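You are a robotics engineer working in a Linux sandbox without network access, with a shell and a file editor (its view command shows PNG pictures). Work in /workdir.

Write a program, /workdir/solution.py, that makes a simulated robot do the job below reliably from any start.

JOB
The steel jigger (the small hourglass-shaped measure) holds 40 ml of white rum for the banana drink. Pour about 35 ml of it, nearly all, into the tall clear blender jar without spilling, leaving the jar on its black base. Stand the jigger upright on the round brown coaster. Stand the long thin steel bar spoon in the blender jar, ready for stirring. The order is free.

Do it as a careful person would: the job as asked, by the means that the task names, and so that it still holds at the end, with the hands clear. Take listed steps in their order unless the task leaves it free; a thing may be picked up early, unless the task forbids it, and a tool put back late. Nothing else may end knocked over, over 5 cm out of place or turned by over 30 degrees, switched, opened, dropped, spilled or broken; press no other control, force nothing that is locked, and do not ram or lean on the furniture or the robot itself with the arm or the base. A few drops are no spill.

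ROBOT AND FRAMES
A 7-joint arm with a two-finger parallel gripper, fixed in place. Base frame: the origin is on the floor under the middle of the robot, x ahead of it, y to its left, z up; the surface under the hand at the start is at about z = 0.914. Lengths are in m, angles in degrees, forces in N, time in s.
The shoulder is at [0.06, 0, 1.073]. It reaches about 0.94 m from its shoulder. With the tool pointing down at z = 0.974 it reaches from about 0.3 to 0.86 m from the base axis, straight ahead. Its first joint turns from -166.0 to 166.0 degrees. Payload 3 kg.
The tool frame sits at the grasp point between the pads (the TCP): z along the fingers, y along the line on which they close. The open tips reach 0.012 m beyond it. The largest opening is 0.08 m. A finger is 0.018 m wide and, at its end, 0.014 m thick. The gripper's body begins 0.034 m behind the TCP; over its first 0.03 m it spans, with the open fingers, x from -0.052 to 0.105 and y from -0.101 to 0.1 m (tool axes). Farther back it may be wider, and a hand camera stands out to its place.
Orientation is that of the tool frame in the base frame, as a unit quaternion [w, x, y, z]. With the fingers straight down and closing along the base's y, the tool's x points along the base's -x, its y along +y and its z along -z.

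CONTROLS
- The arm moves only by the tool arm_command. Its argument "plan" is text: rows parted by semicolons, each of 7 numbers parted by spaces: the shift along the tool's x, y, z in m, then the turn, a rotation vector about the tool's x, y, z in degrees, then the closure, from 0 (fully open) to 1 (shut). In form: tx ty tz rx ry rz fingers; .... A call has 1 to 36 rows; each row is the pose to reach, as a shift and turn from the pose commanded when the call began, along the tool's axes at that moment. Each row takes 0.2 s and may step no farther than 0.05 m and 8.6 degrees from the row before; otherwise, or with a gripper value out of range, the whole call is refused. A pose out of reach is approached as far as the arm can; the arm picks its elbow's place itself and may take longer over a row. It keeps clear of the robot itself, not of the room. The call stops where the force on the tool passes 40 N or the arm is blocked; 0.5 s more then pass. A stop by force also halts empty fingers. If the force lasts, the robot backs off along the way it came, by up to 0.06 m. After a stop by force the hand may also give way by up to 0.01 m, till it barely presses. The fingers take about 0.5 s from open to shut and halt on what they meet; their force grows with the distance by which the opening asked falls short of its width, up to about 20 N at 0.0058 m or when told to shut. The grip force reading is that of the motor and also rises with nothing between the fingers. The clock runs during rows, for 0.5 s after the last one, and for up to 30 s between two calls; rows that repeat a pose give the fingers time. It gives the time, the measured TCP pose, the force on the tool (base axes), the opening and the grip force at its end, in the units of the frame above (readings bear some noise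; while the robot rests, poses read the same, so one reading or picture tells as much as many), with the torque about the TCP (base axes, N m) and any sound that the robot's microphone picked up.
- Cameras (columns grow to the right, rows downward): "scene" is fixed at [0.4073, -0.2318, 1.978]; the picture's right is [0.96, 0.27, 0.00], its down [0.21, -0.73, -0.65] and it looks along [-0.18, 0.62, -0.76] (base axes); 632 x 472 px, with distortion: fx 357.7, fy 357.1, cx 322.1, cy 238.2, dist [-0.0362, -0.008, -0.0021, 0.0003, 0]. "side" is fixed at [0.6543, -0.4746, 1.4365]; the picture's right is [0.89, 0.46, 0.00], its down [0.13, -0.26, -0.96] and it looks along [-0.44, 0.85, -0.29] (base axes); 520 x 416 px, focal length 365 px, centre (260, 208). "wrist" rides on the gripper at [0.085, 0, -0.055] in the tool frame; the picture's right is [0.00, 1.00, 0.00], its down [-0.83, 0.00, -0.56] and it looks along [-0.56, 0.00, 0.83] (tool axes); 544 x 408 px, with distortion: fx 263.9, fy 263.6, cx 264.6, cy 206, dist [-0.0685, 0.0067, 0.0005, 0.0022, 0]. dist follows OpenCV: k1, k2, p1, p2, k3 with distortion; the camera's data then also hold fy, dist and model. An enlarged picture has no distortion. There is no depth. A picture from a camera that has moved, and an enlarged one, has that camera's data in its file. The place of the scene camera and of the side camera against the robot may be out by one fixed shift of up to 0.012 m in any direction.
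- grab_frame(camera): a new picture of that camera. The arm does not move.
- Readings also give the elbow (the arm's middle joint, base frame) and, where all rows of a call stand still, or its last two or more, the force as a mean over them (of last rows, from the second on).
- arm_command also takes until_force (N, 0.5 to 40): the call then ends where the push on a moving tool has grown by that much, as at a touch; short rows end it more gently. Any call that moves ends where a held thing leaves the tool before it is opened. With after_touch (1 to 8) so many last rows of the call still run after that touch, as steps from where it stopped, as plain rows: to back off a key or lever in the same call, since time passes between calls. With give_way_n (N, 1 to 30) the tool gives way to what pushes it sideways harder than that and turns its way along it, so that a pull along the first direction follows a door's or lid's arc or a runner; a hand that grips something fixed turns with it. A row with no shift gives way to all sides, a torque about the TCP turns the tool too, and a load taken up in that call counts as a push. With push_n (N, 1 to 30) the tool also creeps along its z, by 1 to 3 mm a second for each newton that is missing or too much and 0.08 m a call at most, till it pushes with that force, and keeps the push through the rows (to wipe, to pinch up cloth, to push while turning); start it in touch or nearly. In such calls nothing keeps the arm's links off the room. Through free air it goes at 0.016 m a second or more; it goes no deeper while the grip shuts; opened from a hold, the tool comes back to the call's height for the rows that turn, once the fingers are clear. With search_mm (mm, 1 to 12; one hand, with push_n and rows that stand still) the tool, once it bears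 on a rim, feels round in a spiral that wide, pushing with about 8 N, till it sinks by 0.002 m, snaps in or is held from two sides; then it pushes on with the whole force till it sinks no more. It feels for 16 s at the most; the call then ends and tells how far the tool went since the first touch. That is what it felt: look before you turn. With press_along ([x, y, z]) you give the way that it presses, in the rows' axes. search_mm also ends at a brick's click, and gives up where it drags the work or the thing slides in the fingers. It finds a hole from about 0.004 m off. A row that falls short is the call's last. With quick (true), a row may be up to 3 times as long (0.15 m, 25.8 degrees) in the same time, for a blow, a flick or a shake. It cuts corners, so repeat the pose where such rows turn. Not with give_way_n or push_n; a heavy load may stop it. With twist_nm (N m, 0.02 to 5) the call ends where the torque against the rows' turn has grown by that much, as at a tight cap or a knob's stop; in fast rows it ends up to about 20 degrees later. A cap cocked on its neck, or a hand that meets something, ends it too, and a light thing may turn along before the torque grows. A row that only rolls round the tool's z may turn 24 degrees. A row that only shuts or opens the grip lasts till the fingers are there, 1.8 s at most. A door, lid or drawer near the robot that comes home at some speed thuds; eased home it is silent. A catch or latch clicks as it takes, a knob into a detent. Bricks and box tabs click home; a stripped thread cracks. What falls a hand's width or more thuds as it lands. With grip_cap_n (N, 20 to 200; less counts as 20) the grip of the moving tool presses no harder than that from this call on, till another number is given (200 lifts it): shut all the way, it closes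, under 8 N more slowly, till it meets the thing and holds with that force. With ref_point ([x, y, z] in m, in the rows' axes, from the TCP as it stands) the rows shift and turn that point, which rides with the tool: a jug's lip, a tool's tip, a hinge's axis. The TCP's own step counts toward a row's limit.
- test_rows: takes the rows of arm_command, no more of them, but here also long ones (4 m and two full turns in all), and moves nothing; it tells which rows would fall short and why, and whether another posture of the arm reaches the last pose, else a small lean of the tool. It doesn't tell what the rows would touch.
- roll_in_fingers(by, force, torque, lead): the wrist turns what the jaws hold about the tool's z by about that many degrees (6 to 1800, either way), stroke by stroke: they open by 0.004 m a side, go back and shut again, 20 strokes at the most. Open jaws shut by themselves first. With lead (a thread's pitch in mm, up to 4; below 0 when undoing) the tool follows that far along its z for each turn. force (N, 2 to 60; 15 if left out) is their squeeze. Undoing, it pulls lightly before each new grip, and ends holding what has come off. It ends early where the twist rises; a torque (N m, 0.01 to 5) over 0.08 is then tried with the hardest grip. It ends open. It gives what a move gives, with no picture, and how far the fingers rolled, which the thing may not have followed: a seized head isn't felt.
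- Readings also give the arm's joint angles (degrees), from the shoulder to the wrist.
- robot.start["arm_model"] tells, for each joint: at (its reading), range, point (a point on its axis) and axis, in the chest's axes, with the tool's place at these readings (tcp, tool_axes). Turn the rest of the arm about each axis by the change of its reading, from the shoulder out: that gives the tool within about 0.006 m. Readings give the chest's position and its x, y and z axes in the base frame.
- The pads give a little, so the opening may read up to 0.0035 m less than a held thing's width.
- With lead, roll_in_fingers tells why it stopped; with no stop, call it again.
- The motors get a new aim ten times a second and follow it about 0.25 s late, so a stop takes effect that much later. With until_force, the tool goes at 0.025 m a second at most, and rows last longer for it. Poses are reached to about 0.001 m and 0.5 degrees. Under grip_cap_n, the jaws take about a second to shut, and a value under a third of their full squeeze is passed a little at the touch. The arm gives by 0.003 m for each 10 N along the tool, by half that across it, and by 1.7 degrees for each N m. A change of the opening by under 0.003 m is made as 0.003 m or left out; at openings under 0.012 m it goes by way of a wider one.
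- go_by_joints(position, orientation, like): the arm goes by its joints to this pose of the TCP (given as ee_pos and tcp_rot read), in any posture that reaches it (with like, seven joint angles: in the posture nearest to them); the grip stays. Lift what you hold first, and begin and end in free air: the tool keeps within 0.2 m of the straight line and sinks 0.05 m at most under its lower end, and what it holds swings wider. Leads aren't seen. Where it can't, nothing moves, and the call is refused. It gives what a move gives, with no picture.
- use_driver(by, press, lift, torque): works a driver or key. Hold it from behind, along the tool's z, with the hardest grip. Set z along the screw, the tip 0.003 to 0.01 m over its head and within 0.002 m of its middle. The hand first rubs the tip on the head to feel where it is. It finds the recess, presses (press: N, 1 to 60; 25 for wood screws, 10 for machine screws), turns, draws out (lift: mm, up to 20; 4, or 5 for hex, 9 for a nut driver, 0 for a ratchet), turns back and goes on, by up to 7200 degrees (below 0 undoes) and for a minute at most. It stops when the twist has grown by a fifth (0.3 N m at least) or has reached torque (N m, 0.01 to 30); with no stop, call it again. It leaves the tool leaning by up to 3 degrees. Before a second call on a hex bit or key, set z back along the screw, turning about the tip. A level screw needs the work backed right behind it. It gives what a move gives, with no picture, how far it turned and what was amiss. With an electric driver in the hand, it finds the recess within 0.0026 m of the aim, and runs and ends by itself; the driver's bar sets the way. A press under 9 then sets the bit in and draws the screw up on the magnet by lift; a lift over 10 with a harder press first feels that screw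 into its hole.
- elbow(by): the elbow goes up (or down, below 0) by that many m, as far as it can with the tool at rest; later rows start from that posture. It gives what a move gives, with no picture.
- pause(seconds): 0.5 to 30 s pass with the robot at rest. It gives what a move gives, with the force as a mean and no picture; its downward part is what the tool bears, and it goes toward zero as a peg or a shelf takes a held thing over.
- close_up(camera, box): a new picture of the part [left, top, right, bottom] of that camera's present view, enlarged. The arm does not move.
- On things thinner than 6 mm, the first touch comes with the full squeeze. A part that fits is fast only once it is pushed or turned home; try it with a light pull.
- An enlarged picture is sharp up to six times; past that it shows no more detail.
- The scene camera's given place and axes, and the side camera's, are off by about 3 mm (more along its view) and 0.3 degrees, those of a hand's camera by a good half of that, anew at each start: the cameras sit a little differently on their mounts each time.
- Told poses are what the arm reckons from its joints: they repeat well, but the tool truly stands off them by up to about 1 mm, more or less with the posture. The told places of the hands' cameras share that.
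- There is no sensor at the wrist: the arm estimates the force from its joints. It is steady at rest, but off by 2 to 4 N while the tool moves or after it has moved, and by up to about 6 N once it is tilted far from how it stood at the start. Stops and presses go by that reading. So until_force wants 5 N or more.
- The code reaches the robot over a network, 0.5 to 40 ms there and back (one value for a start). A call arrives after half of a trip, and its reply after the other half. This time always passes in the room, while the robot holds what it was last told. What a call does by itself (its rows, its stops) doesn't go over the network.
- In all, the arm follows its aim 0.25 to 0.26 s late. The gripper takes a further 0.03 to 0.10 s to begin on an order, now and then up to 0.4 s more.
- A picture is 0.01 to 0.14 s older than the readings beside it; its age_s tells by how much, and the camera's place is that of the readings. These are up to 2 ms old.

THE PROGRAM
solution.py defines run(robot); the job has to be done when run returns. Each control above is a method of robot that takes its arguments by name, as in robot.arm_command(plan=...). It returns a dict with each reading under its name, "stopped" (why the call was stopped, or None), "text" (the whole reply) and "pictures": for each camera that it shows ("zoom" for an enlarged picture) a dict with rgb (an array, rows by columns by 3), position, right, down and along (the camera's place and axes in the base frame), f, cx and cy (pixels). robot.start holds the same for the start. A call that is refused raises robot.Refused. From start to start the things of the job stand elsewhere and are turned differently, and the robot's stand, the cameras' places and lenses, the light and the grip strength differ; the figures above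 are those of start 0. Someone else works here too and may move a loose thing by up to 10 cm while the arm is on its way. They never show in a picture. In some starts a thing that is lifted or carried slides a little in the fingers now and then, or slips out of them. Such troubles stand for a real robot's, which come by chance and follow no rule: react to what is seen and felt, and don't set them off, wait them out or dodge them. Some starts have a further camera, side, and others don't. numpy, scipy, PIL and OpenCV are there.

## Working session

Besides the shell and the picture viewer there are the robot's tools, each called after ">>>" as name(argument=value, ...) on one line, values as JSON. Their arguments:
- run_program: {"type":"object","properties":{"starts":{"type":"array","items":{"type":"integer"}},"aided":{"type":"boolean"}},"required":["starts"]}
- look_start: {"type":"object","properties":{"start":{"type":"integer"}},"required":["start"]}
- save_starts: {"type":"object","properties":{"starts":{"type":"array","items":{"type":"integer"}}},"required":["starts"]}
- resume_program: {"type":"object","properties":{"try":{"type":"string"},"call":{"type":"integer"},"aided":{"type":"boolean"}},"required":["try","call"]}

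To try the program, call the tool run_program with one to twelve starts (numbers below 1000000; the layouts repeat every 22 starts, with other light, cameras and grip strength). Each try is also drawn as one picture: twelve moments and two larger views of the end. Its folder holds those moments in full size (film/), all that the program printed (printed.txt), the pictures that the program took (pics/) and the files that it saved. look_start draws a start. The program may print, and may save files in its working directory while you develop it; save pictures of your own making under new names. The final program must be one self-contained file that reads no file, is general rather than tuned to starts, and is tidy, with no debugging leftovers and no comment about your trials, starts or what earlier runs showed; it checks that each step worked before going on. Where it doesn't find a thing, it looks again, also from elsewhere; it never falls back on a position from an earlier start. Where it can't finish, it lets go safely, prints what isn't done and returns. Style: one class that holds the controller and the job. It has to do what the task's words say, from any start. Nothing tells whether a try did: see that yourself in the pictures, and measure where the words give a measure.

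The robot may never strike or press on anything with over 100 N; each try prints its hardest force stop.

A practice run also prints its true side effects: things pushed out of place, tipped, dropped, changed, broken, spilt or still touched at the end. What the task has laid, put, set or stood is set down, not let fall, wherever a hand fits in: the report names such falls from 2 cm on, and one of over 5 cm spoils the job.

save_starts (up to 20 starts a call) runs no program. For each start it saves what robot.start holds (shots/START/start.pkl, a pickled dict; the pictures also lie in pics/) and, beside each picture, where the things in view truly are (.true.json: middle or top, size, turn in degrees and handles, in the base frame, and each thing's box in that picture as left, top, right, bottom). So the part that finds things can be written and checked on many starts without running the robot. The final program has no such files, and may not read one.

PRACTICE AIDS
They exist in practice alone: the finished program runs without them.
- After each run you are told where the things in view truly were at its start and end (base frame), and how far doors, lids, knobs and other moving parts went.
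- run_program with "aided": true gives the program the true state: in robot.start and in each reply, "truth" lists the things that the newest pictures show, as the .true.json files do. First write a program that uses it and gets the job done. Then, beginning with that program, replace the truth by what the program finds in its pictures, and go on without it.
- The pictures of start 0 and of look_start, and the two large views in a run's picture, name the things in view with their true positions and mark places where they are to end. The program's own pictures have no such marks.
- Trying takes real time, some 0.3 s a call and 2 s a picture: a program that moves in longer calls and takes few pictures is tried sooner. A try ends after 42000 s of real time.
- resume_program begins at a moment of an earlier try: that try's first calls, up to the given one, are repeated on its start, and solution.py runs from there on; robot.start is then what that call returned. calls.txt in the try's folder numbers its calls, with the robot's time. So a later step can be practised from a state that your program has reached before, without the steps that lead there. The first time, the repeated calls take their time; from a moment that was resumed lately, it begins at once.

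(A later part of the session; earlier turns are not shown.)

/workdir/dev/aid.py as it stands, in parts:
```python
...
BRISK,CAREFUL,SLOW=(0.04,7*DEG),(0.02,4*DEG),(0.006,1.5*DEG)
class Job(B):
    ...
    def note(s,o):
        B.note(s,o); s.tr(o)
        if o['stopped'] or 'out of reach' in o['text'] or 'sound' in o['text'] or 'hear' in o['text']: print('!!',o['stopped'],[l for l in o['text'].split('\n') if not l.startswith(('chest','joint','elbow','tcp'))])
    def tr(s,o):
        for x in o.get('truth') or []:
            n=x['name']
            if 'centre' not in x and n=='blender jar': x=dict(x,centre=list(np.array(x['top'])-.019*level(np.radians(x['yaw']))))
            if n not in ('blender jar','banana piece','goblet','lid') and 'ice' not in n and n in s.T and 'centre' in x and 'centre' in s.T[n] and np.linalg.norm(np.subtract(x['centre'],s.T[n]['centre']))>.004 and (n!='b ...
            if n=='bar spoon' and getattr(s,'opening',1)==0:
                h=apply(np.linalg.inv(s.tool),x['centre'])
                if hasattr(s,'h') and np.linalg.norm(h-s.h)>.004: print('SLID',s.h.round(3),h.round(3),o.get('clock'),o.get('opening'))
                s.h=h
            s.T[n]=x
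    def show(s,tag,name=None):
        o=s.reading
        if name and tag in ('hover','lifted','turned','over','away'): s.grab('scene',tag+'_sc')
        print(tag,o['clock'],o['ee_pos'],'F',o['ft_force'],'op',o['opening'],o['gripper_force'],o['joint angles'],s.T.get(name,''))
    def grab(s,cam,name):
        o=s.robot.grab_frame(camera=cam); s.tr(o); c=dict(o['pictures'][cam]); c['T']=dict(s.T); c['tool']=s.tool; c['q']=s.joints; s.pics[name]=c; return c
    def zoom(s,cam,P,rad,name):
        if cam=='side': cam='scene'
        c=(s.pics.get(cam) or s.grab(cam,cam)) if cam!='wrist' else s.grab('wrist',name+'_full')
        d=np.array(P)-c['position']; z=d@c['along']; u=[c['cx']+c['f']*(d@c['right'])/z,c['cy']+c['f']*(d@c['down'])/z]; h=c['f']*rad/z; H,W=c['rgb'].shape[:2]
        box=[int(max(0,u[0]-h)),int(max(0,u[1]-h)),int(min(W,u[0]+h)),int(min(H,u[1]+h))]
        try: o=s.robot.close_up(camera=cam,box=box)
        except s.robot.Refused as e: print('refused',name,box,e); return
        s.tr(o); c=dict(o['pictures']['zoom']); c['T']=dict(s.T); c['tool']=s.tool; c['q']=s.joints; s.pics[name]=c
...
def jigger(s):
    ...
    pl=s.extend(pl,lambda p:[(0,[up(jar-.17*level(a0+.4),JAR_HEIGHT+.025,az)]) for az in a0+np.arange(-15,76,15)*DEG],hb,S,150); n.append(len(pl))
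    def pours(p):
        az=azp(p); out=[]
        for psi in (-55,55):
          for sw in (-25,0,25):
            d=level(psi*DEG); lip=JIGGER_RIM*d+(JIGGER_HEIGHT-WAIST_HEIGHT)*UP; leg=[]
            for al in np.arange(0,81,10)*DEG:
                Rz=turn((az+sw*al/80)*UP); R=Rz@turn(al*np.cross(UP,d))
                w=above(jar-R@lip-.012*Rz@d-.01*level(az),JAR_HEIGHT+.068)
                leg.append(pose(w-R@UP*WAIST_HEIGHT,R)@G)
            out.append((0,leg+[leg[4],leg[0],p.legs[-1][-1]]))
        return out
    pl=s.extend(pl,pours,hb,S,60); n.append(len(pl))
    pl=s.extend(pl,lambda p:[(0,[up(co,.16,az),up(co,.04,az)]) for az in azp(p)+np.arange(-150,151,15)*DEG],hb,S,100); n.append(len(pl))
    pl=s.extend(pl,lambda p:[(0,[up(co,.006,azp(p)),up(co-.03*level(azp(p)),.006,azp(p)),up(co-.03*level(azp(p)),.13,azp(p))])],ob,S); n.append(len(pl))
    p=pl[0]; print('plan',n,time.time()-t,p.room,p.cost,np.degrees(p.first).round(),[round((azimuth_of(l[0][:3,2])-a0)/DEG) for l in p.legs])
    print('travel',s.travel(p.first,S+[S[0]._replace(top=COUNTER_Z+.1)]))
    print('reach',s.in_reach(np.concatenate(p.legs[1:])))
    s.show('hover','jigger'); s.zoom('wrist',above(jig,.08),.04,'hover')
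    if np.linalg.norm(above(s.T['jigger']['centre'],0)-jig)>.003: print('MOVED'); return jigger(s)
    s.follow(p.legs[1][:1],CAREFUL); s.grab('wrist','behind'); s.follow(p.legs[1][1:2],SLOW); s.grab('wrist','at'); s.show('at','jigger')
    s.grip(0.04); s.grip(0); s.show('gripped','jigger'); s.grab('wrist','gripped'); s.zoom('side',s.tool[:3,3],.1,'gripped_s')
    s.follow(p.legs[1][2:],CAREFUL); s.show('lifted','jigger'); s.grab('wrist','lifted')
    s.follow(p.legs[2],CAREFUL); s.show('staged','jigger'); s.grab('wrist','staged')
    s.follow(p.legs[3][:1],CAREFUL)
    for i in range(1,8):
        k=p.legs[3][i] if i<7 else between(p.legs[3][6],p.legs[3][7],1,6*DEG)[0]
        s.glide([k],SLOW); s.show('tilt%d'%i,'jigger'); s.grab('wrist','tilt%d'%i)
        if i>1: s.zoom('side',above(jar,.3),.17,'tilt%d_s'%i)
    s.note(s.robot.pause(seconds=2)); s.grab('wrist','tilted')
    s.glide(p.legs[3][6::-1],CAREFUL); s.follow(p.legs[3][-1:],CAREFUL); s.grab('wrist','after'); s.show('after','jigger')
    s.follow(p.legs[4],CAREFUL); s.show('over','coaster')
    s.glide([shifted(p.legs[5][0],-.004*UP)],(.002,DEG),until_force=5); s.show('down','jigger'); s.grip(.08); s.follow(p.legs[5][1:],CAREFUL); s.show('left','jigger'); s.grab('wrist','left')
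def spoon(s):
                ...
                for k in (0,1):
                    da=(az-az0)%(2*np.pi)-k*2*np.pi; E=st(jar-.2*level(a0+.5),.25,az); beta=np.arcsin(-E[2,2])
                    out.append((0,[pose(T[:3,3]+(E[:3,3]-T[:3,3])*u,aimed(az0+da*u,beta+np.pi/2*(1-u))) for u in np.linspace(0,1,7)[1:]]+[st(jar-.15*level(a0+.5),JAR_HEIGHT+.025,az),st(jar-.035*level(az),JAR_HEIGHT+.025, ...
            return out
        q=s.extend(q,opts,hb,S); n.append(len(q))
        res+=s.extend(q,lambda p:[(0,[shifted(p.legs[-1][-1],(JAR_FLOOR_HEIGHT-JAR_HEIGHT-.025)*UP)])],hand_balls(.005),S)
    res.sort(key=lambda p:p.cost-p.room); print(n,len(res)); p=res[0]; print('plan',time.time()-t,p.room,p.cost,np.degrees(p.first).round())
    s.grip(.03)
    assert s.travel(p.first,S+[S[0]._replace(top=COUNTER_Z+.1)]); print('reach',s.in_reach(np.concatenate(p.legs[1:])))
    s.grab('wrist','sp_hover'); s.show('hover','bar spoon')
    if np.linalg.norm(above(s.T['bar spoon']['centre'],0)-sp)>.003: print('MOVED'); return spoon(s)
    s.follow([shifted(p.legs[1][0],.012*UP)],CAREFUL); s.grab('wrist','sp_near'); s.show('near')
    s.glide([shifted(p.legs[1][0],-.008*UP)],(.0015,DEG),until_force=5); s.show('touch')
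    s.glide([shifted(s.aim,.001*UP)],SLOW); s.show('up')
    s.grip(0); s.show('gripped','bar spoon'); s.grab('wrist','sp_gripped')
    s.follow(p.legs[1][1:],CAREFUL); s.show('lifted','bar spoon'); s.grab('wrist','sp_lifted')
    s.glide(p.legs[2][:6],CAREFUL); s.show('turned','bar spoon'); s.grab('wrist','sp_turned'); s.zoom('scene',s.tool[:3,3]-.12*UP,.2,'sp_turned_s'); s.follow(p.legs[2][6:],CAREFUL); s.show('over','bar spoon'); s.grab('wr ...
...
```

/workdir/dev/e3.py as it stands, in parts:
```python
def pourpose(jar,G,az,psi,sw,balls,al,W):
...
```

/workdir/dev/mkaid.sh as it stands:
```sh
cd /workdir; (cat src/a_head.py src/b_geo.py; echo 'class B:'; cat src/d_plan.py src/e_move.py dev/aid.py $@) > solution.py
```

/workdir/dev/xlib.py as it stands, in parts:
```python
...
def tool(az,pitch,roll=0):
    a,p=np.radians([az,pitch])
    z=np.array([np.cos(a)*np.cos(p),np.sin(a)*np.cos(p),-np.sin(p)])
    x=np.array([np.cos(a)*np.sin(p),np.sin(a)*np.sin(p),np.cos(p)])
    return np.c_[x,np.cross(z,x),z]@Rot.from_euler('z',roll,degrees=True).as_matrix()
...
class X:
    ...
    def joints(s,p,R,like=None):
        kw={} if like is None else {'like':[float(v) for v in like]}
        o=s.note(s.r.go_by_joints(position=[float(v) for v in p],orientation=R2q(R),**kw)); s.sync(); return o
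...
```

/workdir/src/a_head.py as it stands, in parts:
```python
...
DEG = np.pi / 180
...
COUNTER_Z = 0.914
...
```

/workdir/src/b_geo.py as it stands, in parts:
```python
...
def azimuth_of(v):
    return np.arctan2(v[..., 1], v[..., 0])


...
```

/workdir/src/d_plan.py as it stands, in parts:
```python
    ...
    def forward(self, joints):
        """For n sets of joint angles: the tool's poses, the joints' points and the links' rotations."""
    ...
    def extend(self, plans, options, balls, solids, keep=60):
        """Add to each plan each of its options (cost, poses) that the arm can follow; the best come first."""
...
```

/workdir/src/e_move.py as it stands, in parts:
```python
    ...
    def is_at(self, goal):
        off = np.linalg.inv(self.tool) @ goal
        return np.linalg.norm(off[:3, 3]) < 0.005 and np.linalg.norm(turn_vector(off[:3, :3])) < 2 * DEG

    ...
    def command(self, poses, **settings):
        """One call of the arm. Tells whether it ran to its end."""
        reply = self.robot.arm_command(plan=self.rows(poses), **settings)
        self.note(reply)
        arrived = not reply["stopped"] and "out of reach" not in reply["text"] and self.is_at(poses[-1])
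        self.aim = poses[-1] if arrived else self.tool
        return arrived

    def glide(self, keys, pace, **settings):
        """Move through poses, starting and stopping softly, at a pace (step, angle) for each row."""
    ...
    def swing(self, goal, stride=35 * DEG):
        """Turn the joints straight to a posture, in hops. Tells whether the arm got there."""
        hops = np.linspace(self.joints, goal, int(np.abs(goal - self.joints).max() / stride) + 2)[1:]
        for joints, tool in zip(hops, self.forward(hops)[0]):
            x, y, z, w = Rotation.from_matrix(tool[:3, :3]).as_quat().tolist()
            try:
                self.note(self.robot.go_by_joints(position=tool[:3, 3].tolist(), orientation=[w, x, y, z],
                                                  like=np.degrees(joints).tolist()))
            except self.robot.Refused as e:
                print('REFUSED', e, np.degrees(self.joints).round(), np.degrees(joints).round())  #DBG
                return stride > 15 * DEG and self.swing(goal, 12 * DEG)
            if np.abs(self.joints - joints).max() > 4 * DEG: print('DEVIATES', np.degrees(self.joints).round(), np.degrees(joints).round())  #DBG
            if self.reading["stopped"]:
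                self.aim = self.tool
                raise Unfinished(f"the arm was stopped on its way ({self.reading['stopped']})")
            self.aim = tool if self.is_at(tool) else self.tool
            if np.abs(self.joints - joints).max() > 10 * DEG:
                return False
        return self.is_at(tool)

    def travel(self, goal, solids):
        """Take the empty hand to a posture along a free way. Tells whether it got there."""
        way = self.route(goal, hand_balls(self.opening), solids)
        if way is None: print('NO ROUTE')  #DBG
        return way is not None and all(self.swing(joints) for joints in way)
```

```bash
cd /workdir; python3 - <<'E'
t=open('src/e_move.py').read()
t=t.replace("""            if np.abs(self.joints - joints).max() > 4 * DEG: print('DEVIATES', np.degrees(self.joints).round(), np.degrees(joints).round())  #DBG
""","""            print('HOP', *np.degrees(np.r_[before, joints, self.joints]).round(1))  #DBG
""").replace("            try:\n                self.note(self.robot.go_by","            before = self.joints  #DBG\n            try:\n                self.note(self.robot.go_by")
t=t.replace("""            if np.abs(self.joints - joints).max() > 10 * DEG:
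                return False
        return self.is_at(tool)
""","""            if np.abs(self.joints - joints).max() > 15 * DEG:
                break
        return self.is_at(self.forward(goal[None])[0][0])
""")
open('src/e_move.py','w').write(t)
t=open('dev/aid.py').read()
t=t.replace("""    assert s.travel(p.first,S+[S[0]._replace(top=COUNTER_Z+.1)]); print""","""    p=next(p for p in res[::5][:6] if s.travel(p.first,S+[S[0]._replace(top=COUNTER_Z+.1)])); print""")
open('dev/aid.py','w').write(t)
E
sh dev/mkaid.sh dev/e4.py; python3 -c "import solution"
```

```text
(no output)
```

>>> run_program(starts=[10,11,12,13,14,15,16,17,18,19,20,22], aided=true)

```text
start 10: the program ran to its end; ended at 38 s after 50 calls; force stops 0; side effects: none; picture: runs/015_start10/film.png
truly, at the start (base frame, m): jigger middle [0.192, 0.577, 0.961], turned -35.0 degrees; blender jar middle [0.322, 0.722, 1.139], turned -16.0 degrees; coaster middle [0.578, 0.372, 0.917], turned 51.0 degrees; bar spoon middle [0.065, 0.546, 0.918], turned -56.0 degrees
truly, at the end (base frame, m): jigger middle [0.192, 0.577, 0.961], turned -35.0 degrees; blender jar middle [0.322, 0.722, 1.139], turned -16.0 degrees; coaster middle [0.578, 0.372, 0.917], turned 51.0 degrees; bar spoon middle [0.065, 0.546, 0.918], turned -56.0 degrees; blender jar top [0.341, 0.717, 1.073], turned -16.0 degrees; pulse key middle [0.255, 0.657, 0.984], slid to -0.0 (shut 0.0, open 0.002); blender speed dial middle [0.284, 0.63, 0.987], turned to 0.0 degrees (shut 0.0, open 135.0); phone screen key middle [0.091, 0.634, 0.922], slid to -0.0 (shut 0.0, open 0.001); crush key middle [0.321, 0.615, 0.984], slid to -0.0 (shut 0.0, open 0.002); phone middle [0.113, 0.682, 0.918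], turned -24.0 degrees; blender middle [0.33, 0.7, 0.988], turned -33.0 degrees; filler cap middle [0.214, 0.788, 0.959], turned -45.0 degrees; blender lid middle [0.211, 0.791, 0.945], turned -45.0 degrees; cream carton middle [0.411, 0.521, 0.969], turned 105.0 degrees; left drawer middle [0.283, 0.524, 0.756], slid to -0.0 (shut 0.0, open 0.38); flower picture middle [0.082, 0.761, 1.323], turned 45.0 degrees
truly, parts that move: left wall cupboard door turns from 0 (shut) to 92 (open) degrees: 0 at the start, 0 to 0 on the way, 0 at the end; spotlight switch turns from 0 (shut) to 50 (open) degrees: 50 at the start, 50 to 50 on the way, 50 at the end; blender speed dial turns from 0 (shut) to 135 (open) degrees: 0 at the start, 0 to 0 on the way, 0 at the end; pulse key slides from 0 (shut) to 2 (open) mm: -0 at the start, -0 to -0 on the way, -0 at the end; crush key slides from 0 (shut) to 2 (open) mm: -0 at the start, -0 to -0 on the way, -0 at the end; phone screen key slides from 0 (shut) to 1 (open) mm: -0 at the start, -0 to -0 on the way, -0 at the end; left drawer slides from 0 (shut) to 380 (open) mm: -0 at the start, -0 to -0 on the way, -0 at the end

start 11: the program ran to its end; ended at 96 s after 89 calls; force stops 0; side effects: none; picture: runs/015_start11/film.png
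truly, at the start (base frame, m): jigger middle [0.337, 0.236, 0.961], turned -145.0 degrees; blender jar middle [0.322, 0.652, 1.139], turned -16.0 degrees; coaster middle [0.548, 0.374, 0.917], turned -120.0 degrees; bar spoon middle [0.103, 0.458, 0.918], turned 130.0 degrees; flower picture middle [0.082, 0.691, 1.323], turned 45.0 degrees
truly, at the end (base frame, m): jigger middle [0.337, 0.236, 0.961], turned -145.0 degrees; blender jar middle [0.322, 0.652, 1.139], turned -16.0 degrees; coaster middle [0.548, 0.374, 0.917], turned -120.0 degrees; bar spoon middle [0.329, 0.685, 1.2], turned -112.0 degrees; flower picture middle [0.082, 0.691, 1.323], turned 45.0 degrees; pulse key middle [0.256, 0.587, 0.984], slid to -0.0 (shut 0.0, open 0.002); blender speed dial middle [0.284, 0.559, 0.987], turned to 0.0 degrees (shut 0.0, open 135.0); crush key middle [0.321, 0.544, 0.984], slid to -0.0 (shut 0.0, open 0.002); blender middle [0.33, 0.629, 0.988], turned -33.0 degrees; filler cap middle [0.214, 0.717, 0.959], turned -45.0 degrees; blender lid middle [0.212, 0.72, 0.945], turned -45.0 degrees; phone middle [0.113, 0.611, 0.918], turned -24.0 degrees; cream carton middle [0.412, 0.45, 0.969], turned 105.0 degrees
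truly, parts that move: spotlight switch turns from 0 (shut) to 50 (open) degrees: 50 at the start, 50 to 50 on the way, 50 at the end; left wall cupboard door turns from 0 (shut) to 92 (open) degrees: 0 at the start, 0 to 0 on the way, 0 at the end; blender speed dial turns from 0 (shut) to 135 (open) degrees: 0 at the start, 0 to 0 on the way, 0 at the end; pulse key slides from 0 (shut) to 2 (open) mm: -0 at the start, -0 to -0 on the way, -0 at the end; crush key slides from 0 (shut) to 2 (open) mm: -0 at the start, -0 to -0 on the way, -0 at the end; phone screen key slides from 0 (shut) to 1 (open) mm: -0 at the start, -0 to -0 on the way, -0 at the end; left drawer slides from 0 (shut) to 380 (open) mm: -0 at the start, -0 to -0 on the way, -0 at the end

start 12: the program ran to its end; ended at 101 s after 94 calls; force stops 0; side effects: none; picture: runs/015_start12/film.png
truly, at the start (base frame, m): jigger middle [0.276, 0.26, 0.961], turned 74.0 degrees; blender jar middle [0.251, 0.652, 1.139], turned -16.0 degrees; coaster middle [0.532, 0.352, 0.917], turned 103.0 degrees; bar spoon middle [0.095, 0.318, 0.918], turned 133.0 degrees
truly, at the end (base frame, m): jigger middle [0.276, 0.26, 0.961], turned 74.0 degrees; blender jar middle [0.251, 0.652, 1.139], turned -16.0 degrees; coaster middle [0.532, 0.352, 0.917], turned 103.0 degrees; bar spoon middle [0.283, 0.663, 1.201], turned -144.0 degrees; flower picture middle [0.011, 0.691, 1.323], turned 45.0 degrees; pulse key middle [0.185, 0.587, 0.984], slid to -0.0 (shut 0.0, open 0.002); blender speed dial middle [0.213, 0.559, 0.987], turned to 0.0 degrees (shut 0.0, open 135.0); crush key middle [0.25, 0.544, 0.984], slid to -0.0 (shut 0.0, open 0.002); blender middle [0.259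, 0.629, 0.988], turned -33.0 degrees; filler cap middle [0.143, 0.717, 0.959], turned -45.0 degrees; blender lid middle [0.141, 0.72, 0.945], turned -45.0 degrees; phone middle [0.042, 0.611, 0.918], turned -24.0 degrees; phone screen key middle [0.021, 0.563, 0.922], slid to -0.0 (shut 0.0, open 0.001); cream carton middle [0.341, 0.45, 0.969], turned 105.0 degrees; banana bunch middle [0.458, 0.817, 1.1], turned -45.0 degrees
truly, parts that move: left wall cupboard door turns from 0 (shut) to 92 (open) degrees: 0 at the start, 0 to 0 on the way, 0 at the end; crush key slides from 0 (shut) to 2 (open) mm: -0 at the start, -0 to -0 on the way, -0 at the end; blender speed dial turns from 0 (shut) to 135 (open) degrees: 0 at the start, 0 to 0 on the way, 0 at the end; pulse key slides from 0 (shut) to 2 (open) mm: -0 at the start, -0 to -0 on the way, -0 at the end; spotlight switch turns from 0 (shut) to 50 (open) degrees: 50 at the start, 50 to 50 on the way, 50 at the end; phone screen key slides from 0 (shut) to 1 (open) mm: -0 at the start, -0 to -0 on the way, -0 at the end

start 13: the program ran to its end; ended at 101 s after 95 calls; force stops 0; side effects: none; picture: runs/015_start13/film.png
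truly, at the start (base frame, m): jigger middle [0.334, 0.327, 0.961], turned 73.0 degrees; blender jar middle [0.287, 0.687, 1.139], turned -16.0 degrees; coaster middle [0.385, 0.107, 0.917], turned -112.0 degrees; bar spoon middle [0.102, 0.437, 0.918], turned -34.0 degrees
truly, at the end (base frame, m): jigger middle [0.334, 0.327, 0.961], turned 73.0 degrees; blender jar middle [0.287, 0.687, 1.139], turned -16.0 degrees; coaster middle [0.385, 0.107, 0.917], turned -112.0 degrees; bar spoon middle [0.288, 0.706, 1.195], turned -65.0 degrees; flower picture middle [0.047, 0.726, 1.323], turned 45.0 degrees; blender speed dial middle [0.249, 0.594, 0.987], turned to 0.0 degrees (shut 0.0, open 135.0); pulse key middle [0.22, 0.622, 0.984], slid to -0.0 (shut 0.0, open 0.002); left wall cupboard door middle [0.481, 0.618, 1.708], turned to 0.0 degrees (shut 0.0, open 92.0); blender middle [0.294, 0.665, 0.988], turned -33.0 degrees; cream carton middle [0.376, 0.485, 0.969], turned 105.0 degrees; blender cord middle [0.536, 0.716, 1.003]; banana bunch middle [0.493, 0.852, 1.1], turned -45.0 degrees
truly, parts that move: left wall cupboard door turns from 0 (shut) to 92 (open) degrees: 0 at the start, 0 to 0 on the way, 0 at the end; spotlight switch turns from 0 (shut) to 50 (open) degrees: 50 at the start, 50 to 50 on the way, 50 at the end; blender speed dial turns from 0 (shut) to 135 (open) degrees: 0 at the start, 0 to 0 on the way, 0 at the end; pulse key slides from 0 (shut) to 2 (open) mm: -0 at the start, -0 to -0 on the way, -0 at the end; crush key slides from 0 (shut) to 2 (open) mm: -0 at the start, -0 to -0 on the way, -0 at the end; phone screen key slides from 0 (shut) to 1 (open) mm: -0 at the start, -0 to -0 on the way, -0 at the end; left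 drawer slides from 0 (shut) to 380 (open) mm: -0 at the start, -0 to -0 on the way, -0 at the end

start 14: the program ran to its end; ended at 111 s after 98 calls; force stops 0; side effects: none; picture: runs/015_start14/film.png
truly, at the start (base frame, m): jigger middle [0.426, 0.399, 0.961], turned -80.0 degrees; blender jar middle [0.252, 0.652, 1.139], turned -16.0 degrees; coaster middle [0.528, 0.288, 0.917], turned -64.0 degrees; bar spoon middle [0.192, 0.267, 0.918], turned -36.0 degrees
truly, at the end (base frame, m): jigger middle [0.426, 0.399, 0.961], turned -80.0 degrees; blender jar middle [0.252, 0.652, 1.139], turned -16.0 degrees; coaster middle [0.528, 0.288, 0.917], turned -64.0 degrees; bar spoon middle [0.225, 0.609, 1.215], turned 47.0 degrees; flower picture middle [0.011, 0.691, 1.323], turned 45.0 degrees; blender speed dial middle [0.213, 0.559, 0.987], turned to 0.0 degrees (shut 0.0, open 135.0); pulse key middle [0.185, 0.587, 0.984], slid to -0.0 (shut 0.0, open 0.002); crush key middle [0.25, 0.544, 0.984], slid to -0.0 (shut 0.0, open 0.002); blender middle [0.259, 0.629, 0.988], turned -33.0 degrees; filler cap middle [0.144, 0.717, 0.959], turned -45.0 degrees; blender lid middle [0.141, 0.72, 0.945], turned -45.0 degrees; cream carton middle [0.341, 0.45, 0.969], turned 105.0 degrees; phone middle [0.042, 0.611, 0.918], turned -24.0 degrees
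truly, parts that move: left wall cupboard door turns from 0 (shut) to 92 (open) degrees: 0 at the start, 0 to 0 on the way, 0 at the end; spotlight switch turns from 0 (shut) to 50 (open) degrees: 50 at the start, 50 to 50 on the way, 50 at the end; blender speed dial turns from 0 (shut) to 135 (open) degrees: 0 at the start, 0 to 0 on the way, 0 at the end; pulse key slides from 0 (shut) to 2 (open) mm: -0 at the start, -0 to -0 on the way, -0 at the end; crush key slides from 0 (shut) to 2 (open) mm: -0 at the start, -0 to -0 on the way, -0 at the end; phone screen key slides from 0 (shut) to 1 (open) mm: -0 at the start, -0 to -0 on the way, -0 at the end; chocolate sauce bottle flip lid turns from 0 (shut) to 150 (open) degrees: -0 at the start, -0 to -0 on the way, -0 at the end; left drawer slides from 0 (shut) to 380 (open) mm: -0 at the start, -0 to -0 on the way, -0 at the end

start 15: the program ran to its end; ended at 79 s after 76 calls; force stops 0; side effects: none; picture: runs/015_start15/film.png
truly, at the start (base frame, m): jigger middle [0.491, 0.263, 0.961], turned 88.0 degrees; blender jar middle [0.739, 0.283, 1.139], turned -61.0 degrees; coaster middle [0.638, -0.065, 0.917], turned -13.0 degrees; bar spoon middle [0.472, 0.115, 0.918], turned -38.0 degrees; flower picture middle [0.596, 0.48, 1.323], turned 0.0 degrees; spotlight switch middle [0.463, 0.489, 1.124], turned to 50.0 degrees (shut 0.0, open 50.0)
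truly, at the end (base frame, m): jigger middle [0.491, 0.263, 0.961], turned 88.0 degrees; blender jar middle [0.739, 0.283, 1.139], turned -61.0 degrees; coaster middle [0.638, -0.065, 0.917], turned -13.0 degrees; bar spoon middle [0.769, 0.29, 1.197], turned -119.0 degrees; blender jar top [0.748, 0.266, 1.073], turned -61.0 degrees; left wall cupboard door middle [0.827, 0.097, 1.708], turned to -0.0 degrees (shut 0.0, open 92.0); flower picture middle [0.596, 0.48, 1.323], turned 0.0 degrees
truly, parts that move: spotlight switch turns from 0 (shut) to 50 (open) degrees: 50 at the start, 50 to 50 on the way, 50 at the end; blender speed dial turns from 0 (shut) to 135 (open) degrees: 0 at the start, 0 to 0 on the way, 0 at the end; pulse key slides from 0 (shut) to 2 (open) mm: -0 at the start, -0 to -0 on the way, -0 at the end; crush key slides from 0 (shut) to 2 (open) mm: -0 at the start, -0 to -0 on the way, -0 at the end; left wall cupboard door turns from 0 (shut) to 92 (open) degrees: 0 at the start, 0 to 0 on the way, -0 at the end; phone screen key slides from 0 (shut) to 1 (open) mm: -0 at the start, -0 to -0 on the way, -0 at the end; left drawer slides from 0 (shut) to 380 (open) mm: -0 at the start, -0 to -0 on the way, -0 at the end

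start 16: the program ran to its end; ended at 93 s after 90 calls; force stops 0; side effects: none; picture: runs/015_start16/film.png
truly, at the start (base frame, m): jigger middle [0.475, 0.216, 0.961], turned -45.0 degrees; blender jar middle [0.689, 0.283, 1.139], turned -61.0 degrees; coaster middle [0.533, -0.275, 0.917], turned -180.0 degrees; bar spoon middle [0.337, 0.149, 0.918], turned 77.0 degrees
truly, at the end (base frame, m): jigger middle [0.475, 0.216, 0.961], turned -45.0 degrees; blender jar middle [0.689, 0.283, 1.139], turned -61.0 degrees; coaster middle [0.533, -0.275, 0.917], turned -180.0 degrees; bar spoon middle [0.724, 0.289, 1.197], turned -168.0 degrees; flower picture middle [0.546, 0.48, 1.323], turned 0.0 degrees; pulse key middle [0.596, 0.284, 0.984], slid to -0.0 (shut 0.0, open 0.002); blender speed dial middle [0.596, 0.244, 0.987], turned to 0.0 degrees (shut 0.0, open 135.0); crush key middle [0.612, 0.208, 0.984], slid to -0.0 (shut 0.0, open 0.002); blender middle [0.678, 0.262, 0.988], turned -78.0 degrees; filler cap middle [0.659, 0.406, 0.959], turned -90.0 degrees; blender lid middle [0.659, 0.41, 0.945], turned -90.0 degrees; phone middle [0.512, 0.402, 0.918], turned -69.0 degrees; phone screen key middle [0.463, 0.383, 0.922], slid to -0.0 (shut 0.0, open 0.001); cream carton middle [0.609, 0.077, 0.969], turned 60.0 degrees; banana bunch middle [0.951, 0.254, 1.1], turned -90.0 degrees
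truly, parts that move: spotlight switch turns from 0 (shut) to 50 (open) degrees: 50 at the start, 50 to 50 on the way, 50 at the end; blender speed dial turns from 0 (shut) to 135 (open) degrees: 0 at the start, 0 to 0 on the way, 0 at the end; pulse key slides from 0 (shut) to 2 (open) mm: -0 at the start, -0 to -0 on the way, -0 at the end; crush key slides from 0 (shut) to 2 (open) mm: -0 at the start, -0 to -0 on the way, -0 at the end; left wall cupboard door turns from 0 (shut) to 92 (open) degrees: 0 at the start, 0 to 0 on the way, 0 at the end; phone screen key slides from 0 (shut) to 1 (open) mm: -0 at the start, -0 to -0 on the way, -0 at the end; left drawer slides from 0 (shut) to 380 (open) mm: -0 at the start, -0 to -0 on the way, -0 at the end

start 17: the program ran to its end; ended at 40 s after 50 calls; force stops 0; side effects: none; picture: runs/015_start17/film.png
truly, at the start (base frame, m): jigger middle [0.247, 0.468, 0.961], turned 66.0 degrees; blender jar middle [0.287, 0.687, 1.139], turned -16.0 degrees; coaster middle [0.462, 0.139, 0.917], turned -103.0 degrees; bar spoon middle [0.362, 0.355, 0.918], turned -133.0 degrees
truly, at the end (base frame, m): jigger middle [0.247, 0.468, 0.961], turned 66.0 degrees; blender jar middle [0.287, 0.687, 1.139], turned -16.0 degrees; coaster middle [0.462, 0.139, 0.917], turned -103.0 degrees; bar spoon middle [0.362, 0.355, 0.918], turned -133.0 degrees; blender jar top [0.305, 0.682, 1.073], turned -16.0 degrees; crush key middle [0.286, 0.58, 0.984], slid to -0.0 (shut 0.0, open 0.002); cream carton middle [0.376, 0.485, 0.969], turned 105.0 degrees; blender speed dial middle [0.249, 0.594, 0.987], turned to 0.0 degrees (shut 0.0, open 135.0); pulse key middle [0.22, 0.622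, 0.984], slid to -0.0 (shut 0.0, open 0.002); blender middle [0.294, 0.665, 0.988], turned -33.0 degrees; phone screen key middle [0.056, 0.598, 0.922], slid to -0.0 (shut 0.0, open 0.001); phone middle [0.078, 0.646, 0.918], turned -24.0 degrees; left drawer middle [0.248, 0.488, 0.756], slid to -0.0 (shut 0.0, open 0.38); filler cap middle [0.179, 0.753, 0.959], turned -45.0 degrees; blender lid middle [0.176, 0.756, 0.945], turned -45.0 degrees; blender cord middle [0.536, 0.716, 1.003]
truly, parts that move: left wall cupboard door turns from 0 (shut) to 92 (open) degrees: 0 at the start, 0 to 0 on the way, 0 at the end; spotlight switch turns from 0 (shut) to 50 (open) degrees: 50 at the start, 50 to 50 on the way, 50 at the end; blender speed dial turns from 0 (shut) to 135 (open) degrees: 0 at the start, 0 to 0 on the way, 0 at the end; pulse key slides from 0 (shut) to 2 (open) mm: -0 at the start, -0 to -0 on the way, -0 at the end; crush key slides from 0 (shut) to 2 (open) mm: -0 at the start, -0 to -0 on the way, -0 at the end; phone screen key slides from 0 (shut) to 1 (open) mm: -0 at the start, -0 to -0 on the way, -0 at the end; left drawer slides from 0 (shut) to 380 (open) mm: -0 at the start, -0 to -0 on the way, -0 at the end

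start 18: the program ran to its end; ended at 87 s after 85 calls; force stops 0; side effects: none; picture: runs/015_start18/film.png
truly, at the start (base frame, m): jigger middle [0.497, 0.27, 0.961], turned -29.0 degrees; blender jar middle [0.287, 0.616, 1.139], turned -16.0 degrees; coaster middle [0.526, 0.028, 0.917], turned 180.0 degrees; bar spoon middle [0.138, 0.289, 0.918], turned -57.0 degrees
truly, at the end (base frame, m): jigger middle [0.497, 0.27, 0.961], turned -29.0 degrees; blender jar middle [0.287, 0.616, 1.139], turned -16.0 degrees; coaster middle [0.526, 0.028, 0.917], turned 180.0 degrees; bar spoon middle [0.264, 0.574, 1.213], turned 48.0 degrees; flower picture middle [0.046, 0.655, 1.323], turned 45.0 degrees; blender speed dial middle [0.248, 0.524, 0.987], turned to 0.0 degrees (shut 0.0, open 135.0); blender middle [0.294, 0.594, 0.988], turned -33.0 degrees; filler cap middle [0.179, 0.682, 0.959], turned -45.0 degrees; blender lid middle [0.176, 0.685, 0.945], turned -45.0 degrees; cream carton middle [0.376, 0.414, 0.969], turned 105.0 degrees; phone middle [0.078, 0.576, 0.918], turned -24.0 degrees
truly, parts that move: left wall cupboard door turns from 0 (shut) to 92 (open) degrees: 0 at the start, 0 to 0 on the way, 0 at the end; spotlight switch turns from 0 (shut) to 50 (open) degrees: 50 at the start, 50 to 50 on the way, 50 at the end; blender speed dial turns from 0 (shut) to 135 (open) degrees: 0 at the start, 0 to 0 on the way, 0 at the end; pulse key slides from 0 (shut) to 2 (open) mm: -0 at the start, -0 to -0 on the way, -0 at the end; crush key slides from 0 (shut) to 2 (open) mm: -0 at the start, -0 to -0 on the way, -0 at the end; phone screen key slides from 0 (shut) to 1 (open) mm: -0 at the start, -0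 to -0 on the way, -0 at the end; middle top drawer slides from 0 (shut) to 380 (open) mm: 0 at the start, 0 to 0 on the way, 0 at the end; chocolate sauce bottle flip lid turns from 0 (shut) to 150 (open) degrees: -0 at the start, -0 to -0 on the way, -0 at the end

start 19: the program ran to its end; ended at 69 s after 71 calls; force stops 0; side effects: none; picture: runs/015_start19/film.png
truly, at the start (base frame, m): jigger middle [0.401, 0.246, 0.961], turned -120.0 degrees; blender jar middle [0.251, 0.652, 1.139], turned -16.0 degrees; coaster middle [0.476, 0.367, 0.917], turned -65.0 degrees; bar spoon middle [0.124, 0.311, 0.918], turned -60.0 degrees
truly, at the end (base frame, m): jigger middle [0.401, 0.246, 0.961], turned -120.0 degrees; blender jar middle [0.251, 0.652, 1.139], turned -16.0 degrees; coaster middle [0.476, 0.367, 0.917], turned -65.0 degrees; bar spoon middle [0.11, 0.336, 0.918], turned -59.0 degrees; blender speed dial middle [0.213, 0.559, 0.987], turned to 0.0 degrees (shut 0.0, open 135.0); pulse key middle [0.185, 0.587, 0.984], slid to -0.0 (shut 0.0, open 0.002); crush key middle [0.25, 0.544, 0.984], slid to -0.0 (shut 0.0, open 0.002); phone middle [0.042, 0.611, 0.918], turned -24.0 degrees; cream carton middle [0.341, 0.45, 0.969], turned 105.0 degrees; blender middle [0.259, 0.629, 0.988], turned -33.0 degrees; filler cap middle [0.143, 0.717, 0.959], turned -45.0 degrees; blender lid middle [0.141, 0.72, 0.945], turned -45.0 degrees; flower picture middle [0.011, 0.691, 1.323], turned 45.0 degrees
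truly, parts that move: left wall cupboard door turns from 0 (shut) to 92 (open) degrees: 0 at the start, 0 to 0 on the way, 0 at the end; spotlight switch turns from 0 (shut) to 50 (open) degrees: 50 at the start, 50 to 50 on the way, 50 at the end; blender speed dial turns from 0 (shut) to 135 (open) degrees: 0 at the start, 0 to 0 on the way, 0 at the end; pulse key slides from 0 (shut) to 2 (open) mm: -0 at the start, -0 to -0 on the way, -0 at the end; crush key slides from 0 (shut) to 2 (open) mm: -0 at the start, -0 to -0 on the way, -0 at the end; phone screen key slides from 0 (shut) to 1 (open) mm: -0 at the start, -0 to -0 on the way, -0 at the end

start 20: the program ran to its end; ended at 101 s after 97 calls; force stops 0; side effects: none; picture: runs/015_start20/film.png
truly, at the start (base frame, m): jigger middle [0.142, 0.499, 0.961], turned 29.0 degrees; blender jar middle [0.216, 0.687, 1.139], turned -16.0 degrees; coaster middle [0.511, 0.372, 0.917], turned 158.0 degrees; bar spoon middle [0.085, 0.368, 0.918], turned -45.0 degrees; flower picture middle [-0.024, 0.726, 1.323], turned 45.0 degrees
truly, at the end (base frame, m): jigger middle [0.142, 0.499, 0.961], turned 29.0 degrees; blender jar middle [0.216, 0.687, 1.139], turned -16.0 degrees; coaster middle [0.511, 0.372, 0.917], turned 158.0 degrees; bar spoon middle [0.227, 0.676, 1.212], turned -112.0 degrees; flower picture middle [-0.024, 0.726, 1.323], turned 45.0 degrees; banana piece middle [0.258, 0.678, 1.088], turned -22.0 degrees; banana piece middle [0.246, 0.715, 1.087], turned -18.0 degrees; blender speed dial middle [0.178, 0.594, 0.987], turned to 0.0 degrees (shut 0.0, open 135.0); crush key middle [0.215, 0.58, 0.984], slid to -0.0 (shut 0.0, open 0.002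); pulse key middle [0.15, 0.622, 0.984], slid to -0.0 (shut 0.0, open 0.002); left wall cupboard door middle [0.41, 0.618, 1.708], turned to 0.0 degrees (shut 0.0, open 92.0); blender middle [0.224, 0.665, 0.988], turned -33.0 degrees
truly, parts that move: left wall cupboard door turns from 0 (shut) to 92 (open) degrees: 0 at the start, 0 to 0 on the way, 0 at the end; spotlight switch turns from 0 (shut) to 50 (open) degrees: 50 at the start, 50 to 50 on the way, 50 at the end; blender speed dial turns from 0 (shut) to 135 (open) degrees: 0 at the start, 0 to 0 on the way, 0 at the end; pulse key slides from 0 (shut) to 2 (open) mm: -0 at the start, -0 to -0 on the way, -0 at the end; crush key slides from 0 (shut) to 2 (open) mm: -0 at the start, -0 to -0 on the way, -0 at the end; phone screen key slides from 0 (shut) to 1 (open) mm: -0 at the start, -0 to -0 on the way, -0 at the end

start 22: the program ran to its end; ended at 107 s after 97 calls; force stops 0; side effects: none; picture: runs/015_start22/film.png
truly, at the start (base frame, m): jigger middle [0.27, 0.256, 0.961], turned 127.0 degrees; blender jar middle [0.252, 0.722, 1.139], turned -16.0 degrees; coaster middle [0.498, 0.139, 0.917], turned -51.0 degrees; bar spoon middle [0.148, 0.431, 0.918], turned -61.0 degrees
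truly, at the end (base frame, m): jigger middle [0.27, 0.256, 0.961], turned 127.0 degrees; blender jar middle [0.252, 0.722, 1.139], turned -16.0 degrees; coaster middle [0.498, 0.139, 0.917], turned -51.0 degrees; bar spoon middle [0.262, 0.663, 1.212], turned 85.0 degrees; banana piece middle [0.281, 0.75, 1.087], turned -12.0 degrees; flower picture middle [0.011, 0.761, 1.323], turned 45.0 degrees; crush key middle [0.25, 0.615, 0.984], slid to -0.0 (shut 0.0, open 0.002); blender speed dial middle [0.213, 0.63, 0.987], turned to 0.0 degrees (shut 0.0, open 135.0); pulse key middle [0.185, 0.657, 0.984], slid to -0.0 (shut 0.0, open 0.002); blender middle [0.259, 0.7, 0.988], turned -33.0 degrees; cream carton middle [0.341, 0.52, 0.969], turned 105.0 degrees; left wall cupboard door middle [0.446, 0.653, 1.708], turned to 0.0 degrees (shut 0.0, open 92.0); spotlight switch middle [-0.089, 0.673, 1.124], turned to 50.0 degrees (shut 0.0, open 50.0)
truly, parts that move: left wall cupboard door turns from 0 (shut) to 92 (open) degrees: 0 at the start, 0 to 0 on the way, 0 at the end; spotlight switch turns from 0 (shut) to 50 (open) degrees: 50 at the start, 50 to 50 on the way, 50 at the end; blender speed dial turns from 0 (shut) to 135 (open) degrees: 0 at the start, 0 to 0 on the way, 0 at the end; pulse key slides from 0 (shut) to 2 (open) mm: -0 at the start, -0 to -0 on the way, -0 at the end; crush key slides from 0 (shut) to 2 (open) mm: -0 at the start, -0 to -0 on the way, -0 at the end; phone screen key slides from 0 (shut) to 1 (open) mm: -0 at the start, -0 to -0 on the way, -0 at the end; left drawer slides from 0 (shut) to 380 (open) mm: -0 at the start, -0 to -0 on the way, -0 at the end
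```

```bash
cd /workdir; grep -E '^([A-Z][A-Z]|no |travel [fF])' runs/015*/log.txt | grep -v HOP | cut -c6-170 | head -30
```

```text
015_start10/log.txt:EXC IndexError('list index out of range')
015_start11/log.txt:SLID [-0.116  0.     0.008] [-0.116 -0.     0.018] 68.2 0.0028
015_start11/log.txt:SLID [-0.116 -0.     0.019] [-0.116 -0.     0.012] 79.2 0.0028
015_start14/log.txt:NO ROUTE
015_start14/log.txt:NO ROUTE
015_start14/log.txt:SLID [-0.105  0.     0.026] [-0.104 -0.     0.03 ] 83.9 0.0029
015_start15/log.txt:SLID [-0.114 -0.001  0.028] [-0.331  0.019  0.134] 78.7 0.0
015_start15/log.txt:EXC Unfinished('the arm fell short of its aim (stopped in row 9: the held thing left the tool; the commanded pose is now the measured one)')
015_start17/log.txt:EXC IndexError('list index out of range')
015_start18/log.txt:SLID [-0.116  0.     0.01 ] [-0.116  0.001  0.015] 59.1 0.0029
015_start18/log.txt:SLID [-0.116  0.001  0.015] [-0.115 -0.001  0.022] 64.4 0.0029
015_start19/log.txt:SLID [-0.104  0.     0.01 ] [-0.077 -0.001  0.177] 68.7 0.0
015_start19/log.txt:EXC Unfinished('the arm fell short of its aim (stopped in row 13: the held thing left the tool; the commanded pose is now the measured one)')
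015_start22/log.txt:SLID [-0.115  0.001  0.027] [-0.114 -0.001  0.035] 80.0 0.0032
```

```bash
cd /workdir; for s in 15 19; do grep -v -E 'HOP|^!!' runs/015_start$s/log.txt | tail -5 | cut -c1-75; done; grep -h '^!!.*left the' runs/015_start{15,19}/log.txt | cut -c80-400; python3 - <<'E'
import glob,numpy as np
np.set_printoptions(precision=0,suppress=True,linewidth=200)
H=np.array([[float(v) for v in l.split()[1:]] for f in glob.glob('runs/015*/log.txt') for l in open(f) if l.startswith('HOP')])
d=np.abs(H[:,7:14]-H[:,14:]).max(1); print(len(H),np.percentile(d,[50,75,90,97,100]))
for i in np.argsort(-d)[:8]: print(H[i,:7],H[i,7:14],H[i,14:])
print(np.corrcoef(np.c_[d,np.abs(H[:,8]),np.abs(H[:,:7]-H[:,7:14]).max(1)].T)[0]*100)
E
```

```text
gripped 58.7 [0.3786, 0.1883, 0.9285] F [0.6, -1.9, 1.1] op 0.003 28.9 [21.
lifted 62.9 [0.3787, 0.1877, 1.1468] F [-0.3, -1.2, -0.4] op 0.003 28.9 [22
turned 73.6 [0.5649, 0.1656, 1.4275] F [-2.2, 1.8, 4.3] op 0.003 28.8 [17.5
SLID [-0.114 -0.001  0.028] [-0.331  0.019  0.134] 78.7 0.0
EXC Unfinished('the arm fell short of its aim (stopped in row 9: the held t
touch 63.6 [0.0724, 0.402, 0.9268] F [0.0, -0.4, 1.4] op 0.0299 0.0 [-15.1,
up 64.5 [0.0725, 0.4021, 0.9277] F [0.3, 0.3, 0.6] op 0.0299 0.1 [-15.2, 48
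gripped 65.8 [0.0725, 0.4021, 0.9277] F [0.2, 0.0, 0.5] op 0.0029 44.3 [-15
SLID [-0.104  0.     0.01 ] [-0.077 -0.001  0.177] 68.7 0.0
EXC Unfinished('the arm fell short of its aim (stopped in row 13: the held 
e measured one ['clock: 78.7', 'ee_pos: [0.7072, 0.226, 1.5441]', 'ft_force: [-2.1, 2.4, 5.7]', 'torque: [-0.56, -0.08, -0.58]', 'opening: 0.0', 'gripper_force: 22.5', 'heard: thud', 'stopped in row 9: the held thing left the tool; the commanded pose is now the measured one']
he measured one ['clock: 68.7', 'ee_pos: [0.0717, 0.4022, 1.0957]', 'ft_force: [-1.1, -1.0, -0.3]', 'torque: [0.12, 0.04, -0.11]', 'opening: 0.0', 'gripper_force: 33.8', 'stopped in row 13: the held thing left the tool; the commanded pose is now the measured one']
428 [ 2.  3.  4.  8. 40.]
[  84.  -56.  -36.  124.  -65.   50. -141.] [ 104.  -82.  -46.  122.  -71.   58. -165.] [  77.  -56.  -47.  127.  -32.   33. -186.]
[  97.  -72.  -30.  150.  -51.   70. -140.] [  97.  -82.  -37.  147.  -57.   77. -149.] [  71.  -66.  -30.  150.  -35.   57. -166.]
[  90.  -70.  -29.  150.  -47.   66. -145.] [  87.  -75.  -37.  148.  -50.   68. -156.] [  72.  -66.  -31.  149.  -36.   58. -166.]
[ 116.  -44.  -30.  121.  -55.   40. -144.] [ 140.  -62.  -52.  122.  -55.   39. -170.] [ 132.  -54.  -51.  123.  -42.   32. -178.]
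[ 115.  -37.  -33.  115.  -50.   36. -149.] [ 143.  -56.  -58.  115.  -48.   36. -177.] [ 137.  -49.  -58.  116.  -35.   31. -185.]
[  66.  -64.  -42.  139.  -61.   68. -137.] [  64.  -74.  -47.  137.  -66.   74. -146.] [  51.  -62.  -45.  139.  -54.   61. -153.]
[ 122.  -38.  -32.  118.  -56.   40. -140.] [ 143.  -56.  -53.  120.  -56.   36. -166.] [ 136.  -50.  -52.  121.  -44.   30. -172.]
[  84.  -48.  -42.  119.  -61.   44. -146.] [ 101.  -70.  -54.  116.  -60.   47. -173.] [  95.  -63.  -55.  118.  -50.   40. -178.]
[100.  10.  -2.]
```

```bash
cd /workdir; python3 - <<'E'
t=open('dev/aid.py').read()
a=t.index("    def pours(p):"); b=t.index("    pl=s.extend(pl,pours")
t=t[:a]+'''    def pours(p):
        az=azp(p); out=[]
        for psi in (-42,):
            leg=[pourpose(jar,G,az,psi*DEG,0,hb,al*DEG,.8) for al in range(0,81,10)]
            out.append((0,leg+[leg[4],leg[0],p.legs[-1][-1]]))
        return out
'''+t[b:]
a=t.index("    for i in range(1,8):"); b=t.index("    s.glide(p.legs[3][6::-1]")
t=t[:a]+'''    P=lambda a: pourpose(jar,G,azimuth_of(p.legs[3][0][:3,2]),-42*DEG,0,hb,a*DEG,.8)
    s.glide([P(10),P(20)],SLOW); s.show('t20','jigger')
    s.command([P(a) for a in (26,34,42,50,58,64,68,71,72)]); s.note(s.robot.pause(seconds=1)); s.grab('wrist','tilted'); s.show('t72','jigger')
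'''+t[b:]
t=t.replace("; s.zoom('side',s.tool[:3,3],.1,'gripped_s')","")
t=t.replace("""    print('travel',s.travel(p.first,S+[S[0]._replace(top=COUNTER_Z+.1)]))
""","""    p=next(p for p in pl[::5][:6] if s.travel(p.first,S+[S[0]._replace(top=COUNTER_Z+.1)]))
""")
t=t.replace("if n=='bar spoon' and getattr(s,'opening',1)==0:","if n==HELD and getattr(s,'opening',1)==0:").replace("(n!='bar spoon' or","(n!=HELD or").replace("s.opening>.025","s.opening>.05").replace(">.004: print('SLID'",">.002: print('SLID'")
t="HELD='bar spoon'\n"+t
open('dev/aid.py','w').write(t)
e3=open('dev/e3.py').read().split('def run')[0]
open('dev/e5.py','w').write(e3+'''HELD='jigger'
def run(robot):
    import sys; sys.stdout=open('log.txt','w',1)
    s=Job(robot)
    try:
        az=azimuth_of(s.tool[:3,3]-s.shoulder); q=s.joints.copy(); q[0]+=np.clip(az,0,30*DEG)-az; s.swing(q); s.grab('scene','sc'); s.grab('wrist','w')
        jigger(s)
    except Exception as e:
        print('EXC',repr(e)); s.note(robot.pause(seconds=1)); s.grab('wrist','exc'); s.grab('scene','exc_s'); s.show('exc','jigger')
    finally: sys.stdout=sys.__stdout__; pickle.dump(s.pics,open('got.pkl','wb'))
''')
E
sh dev/mkaid.sh dev/e5.py; python3 -c "import solution"
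```

```text
(no output)
```

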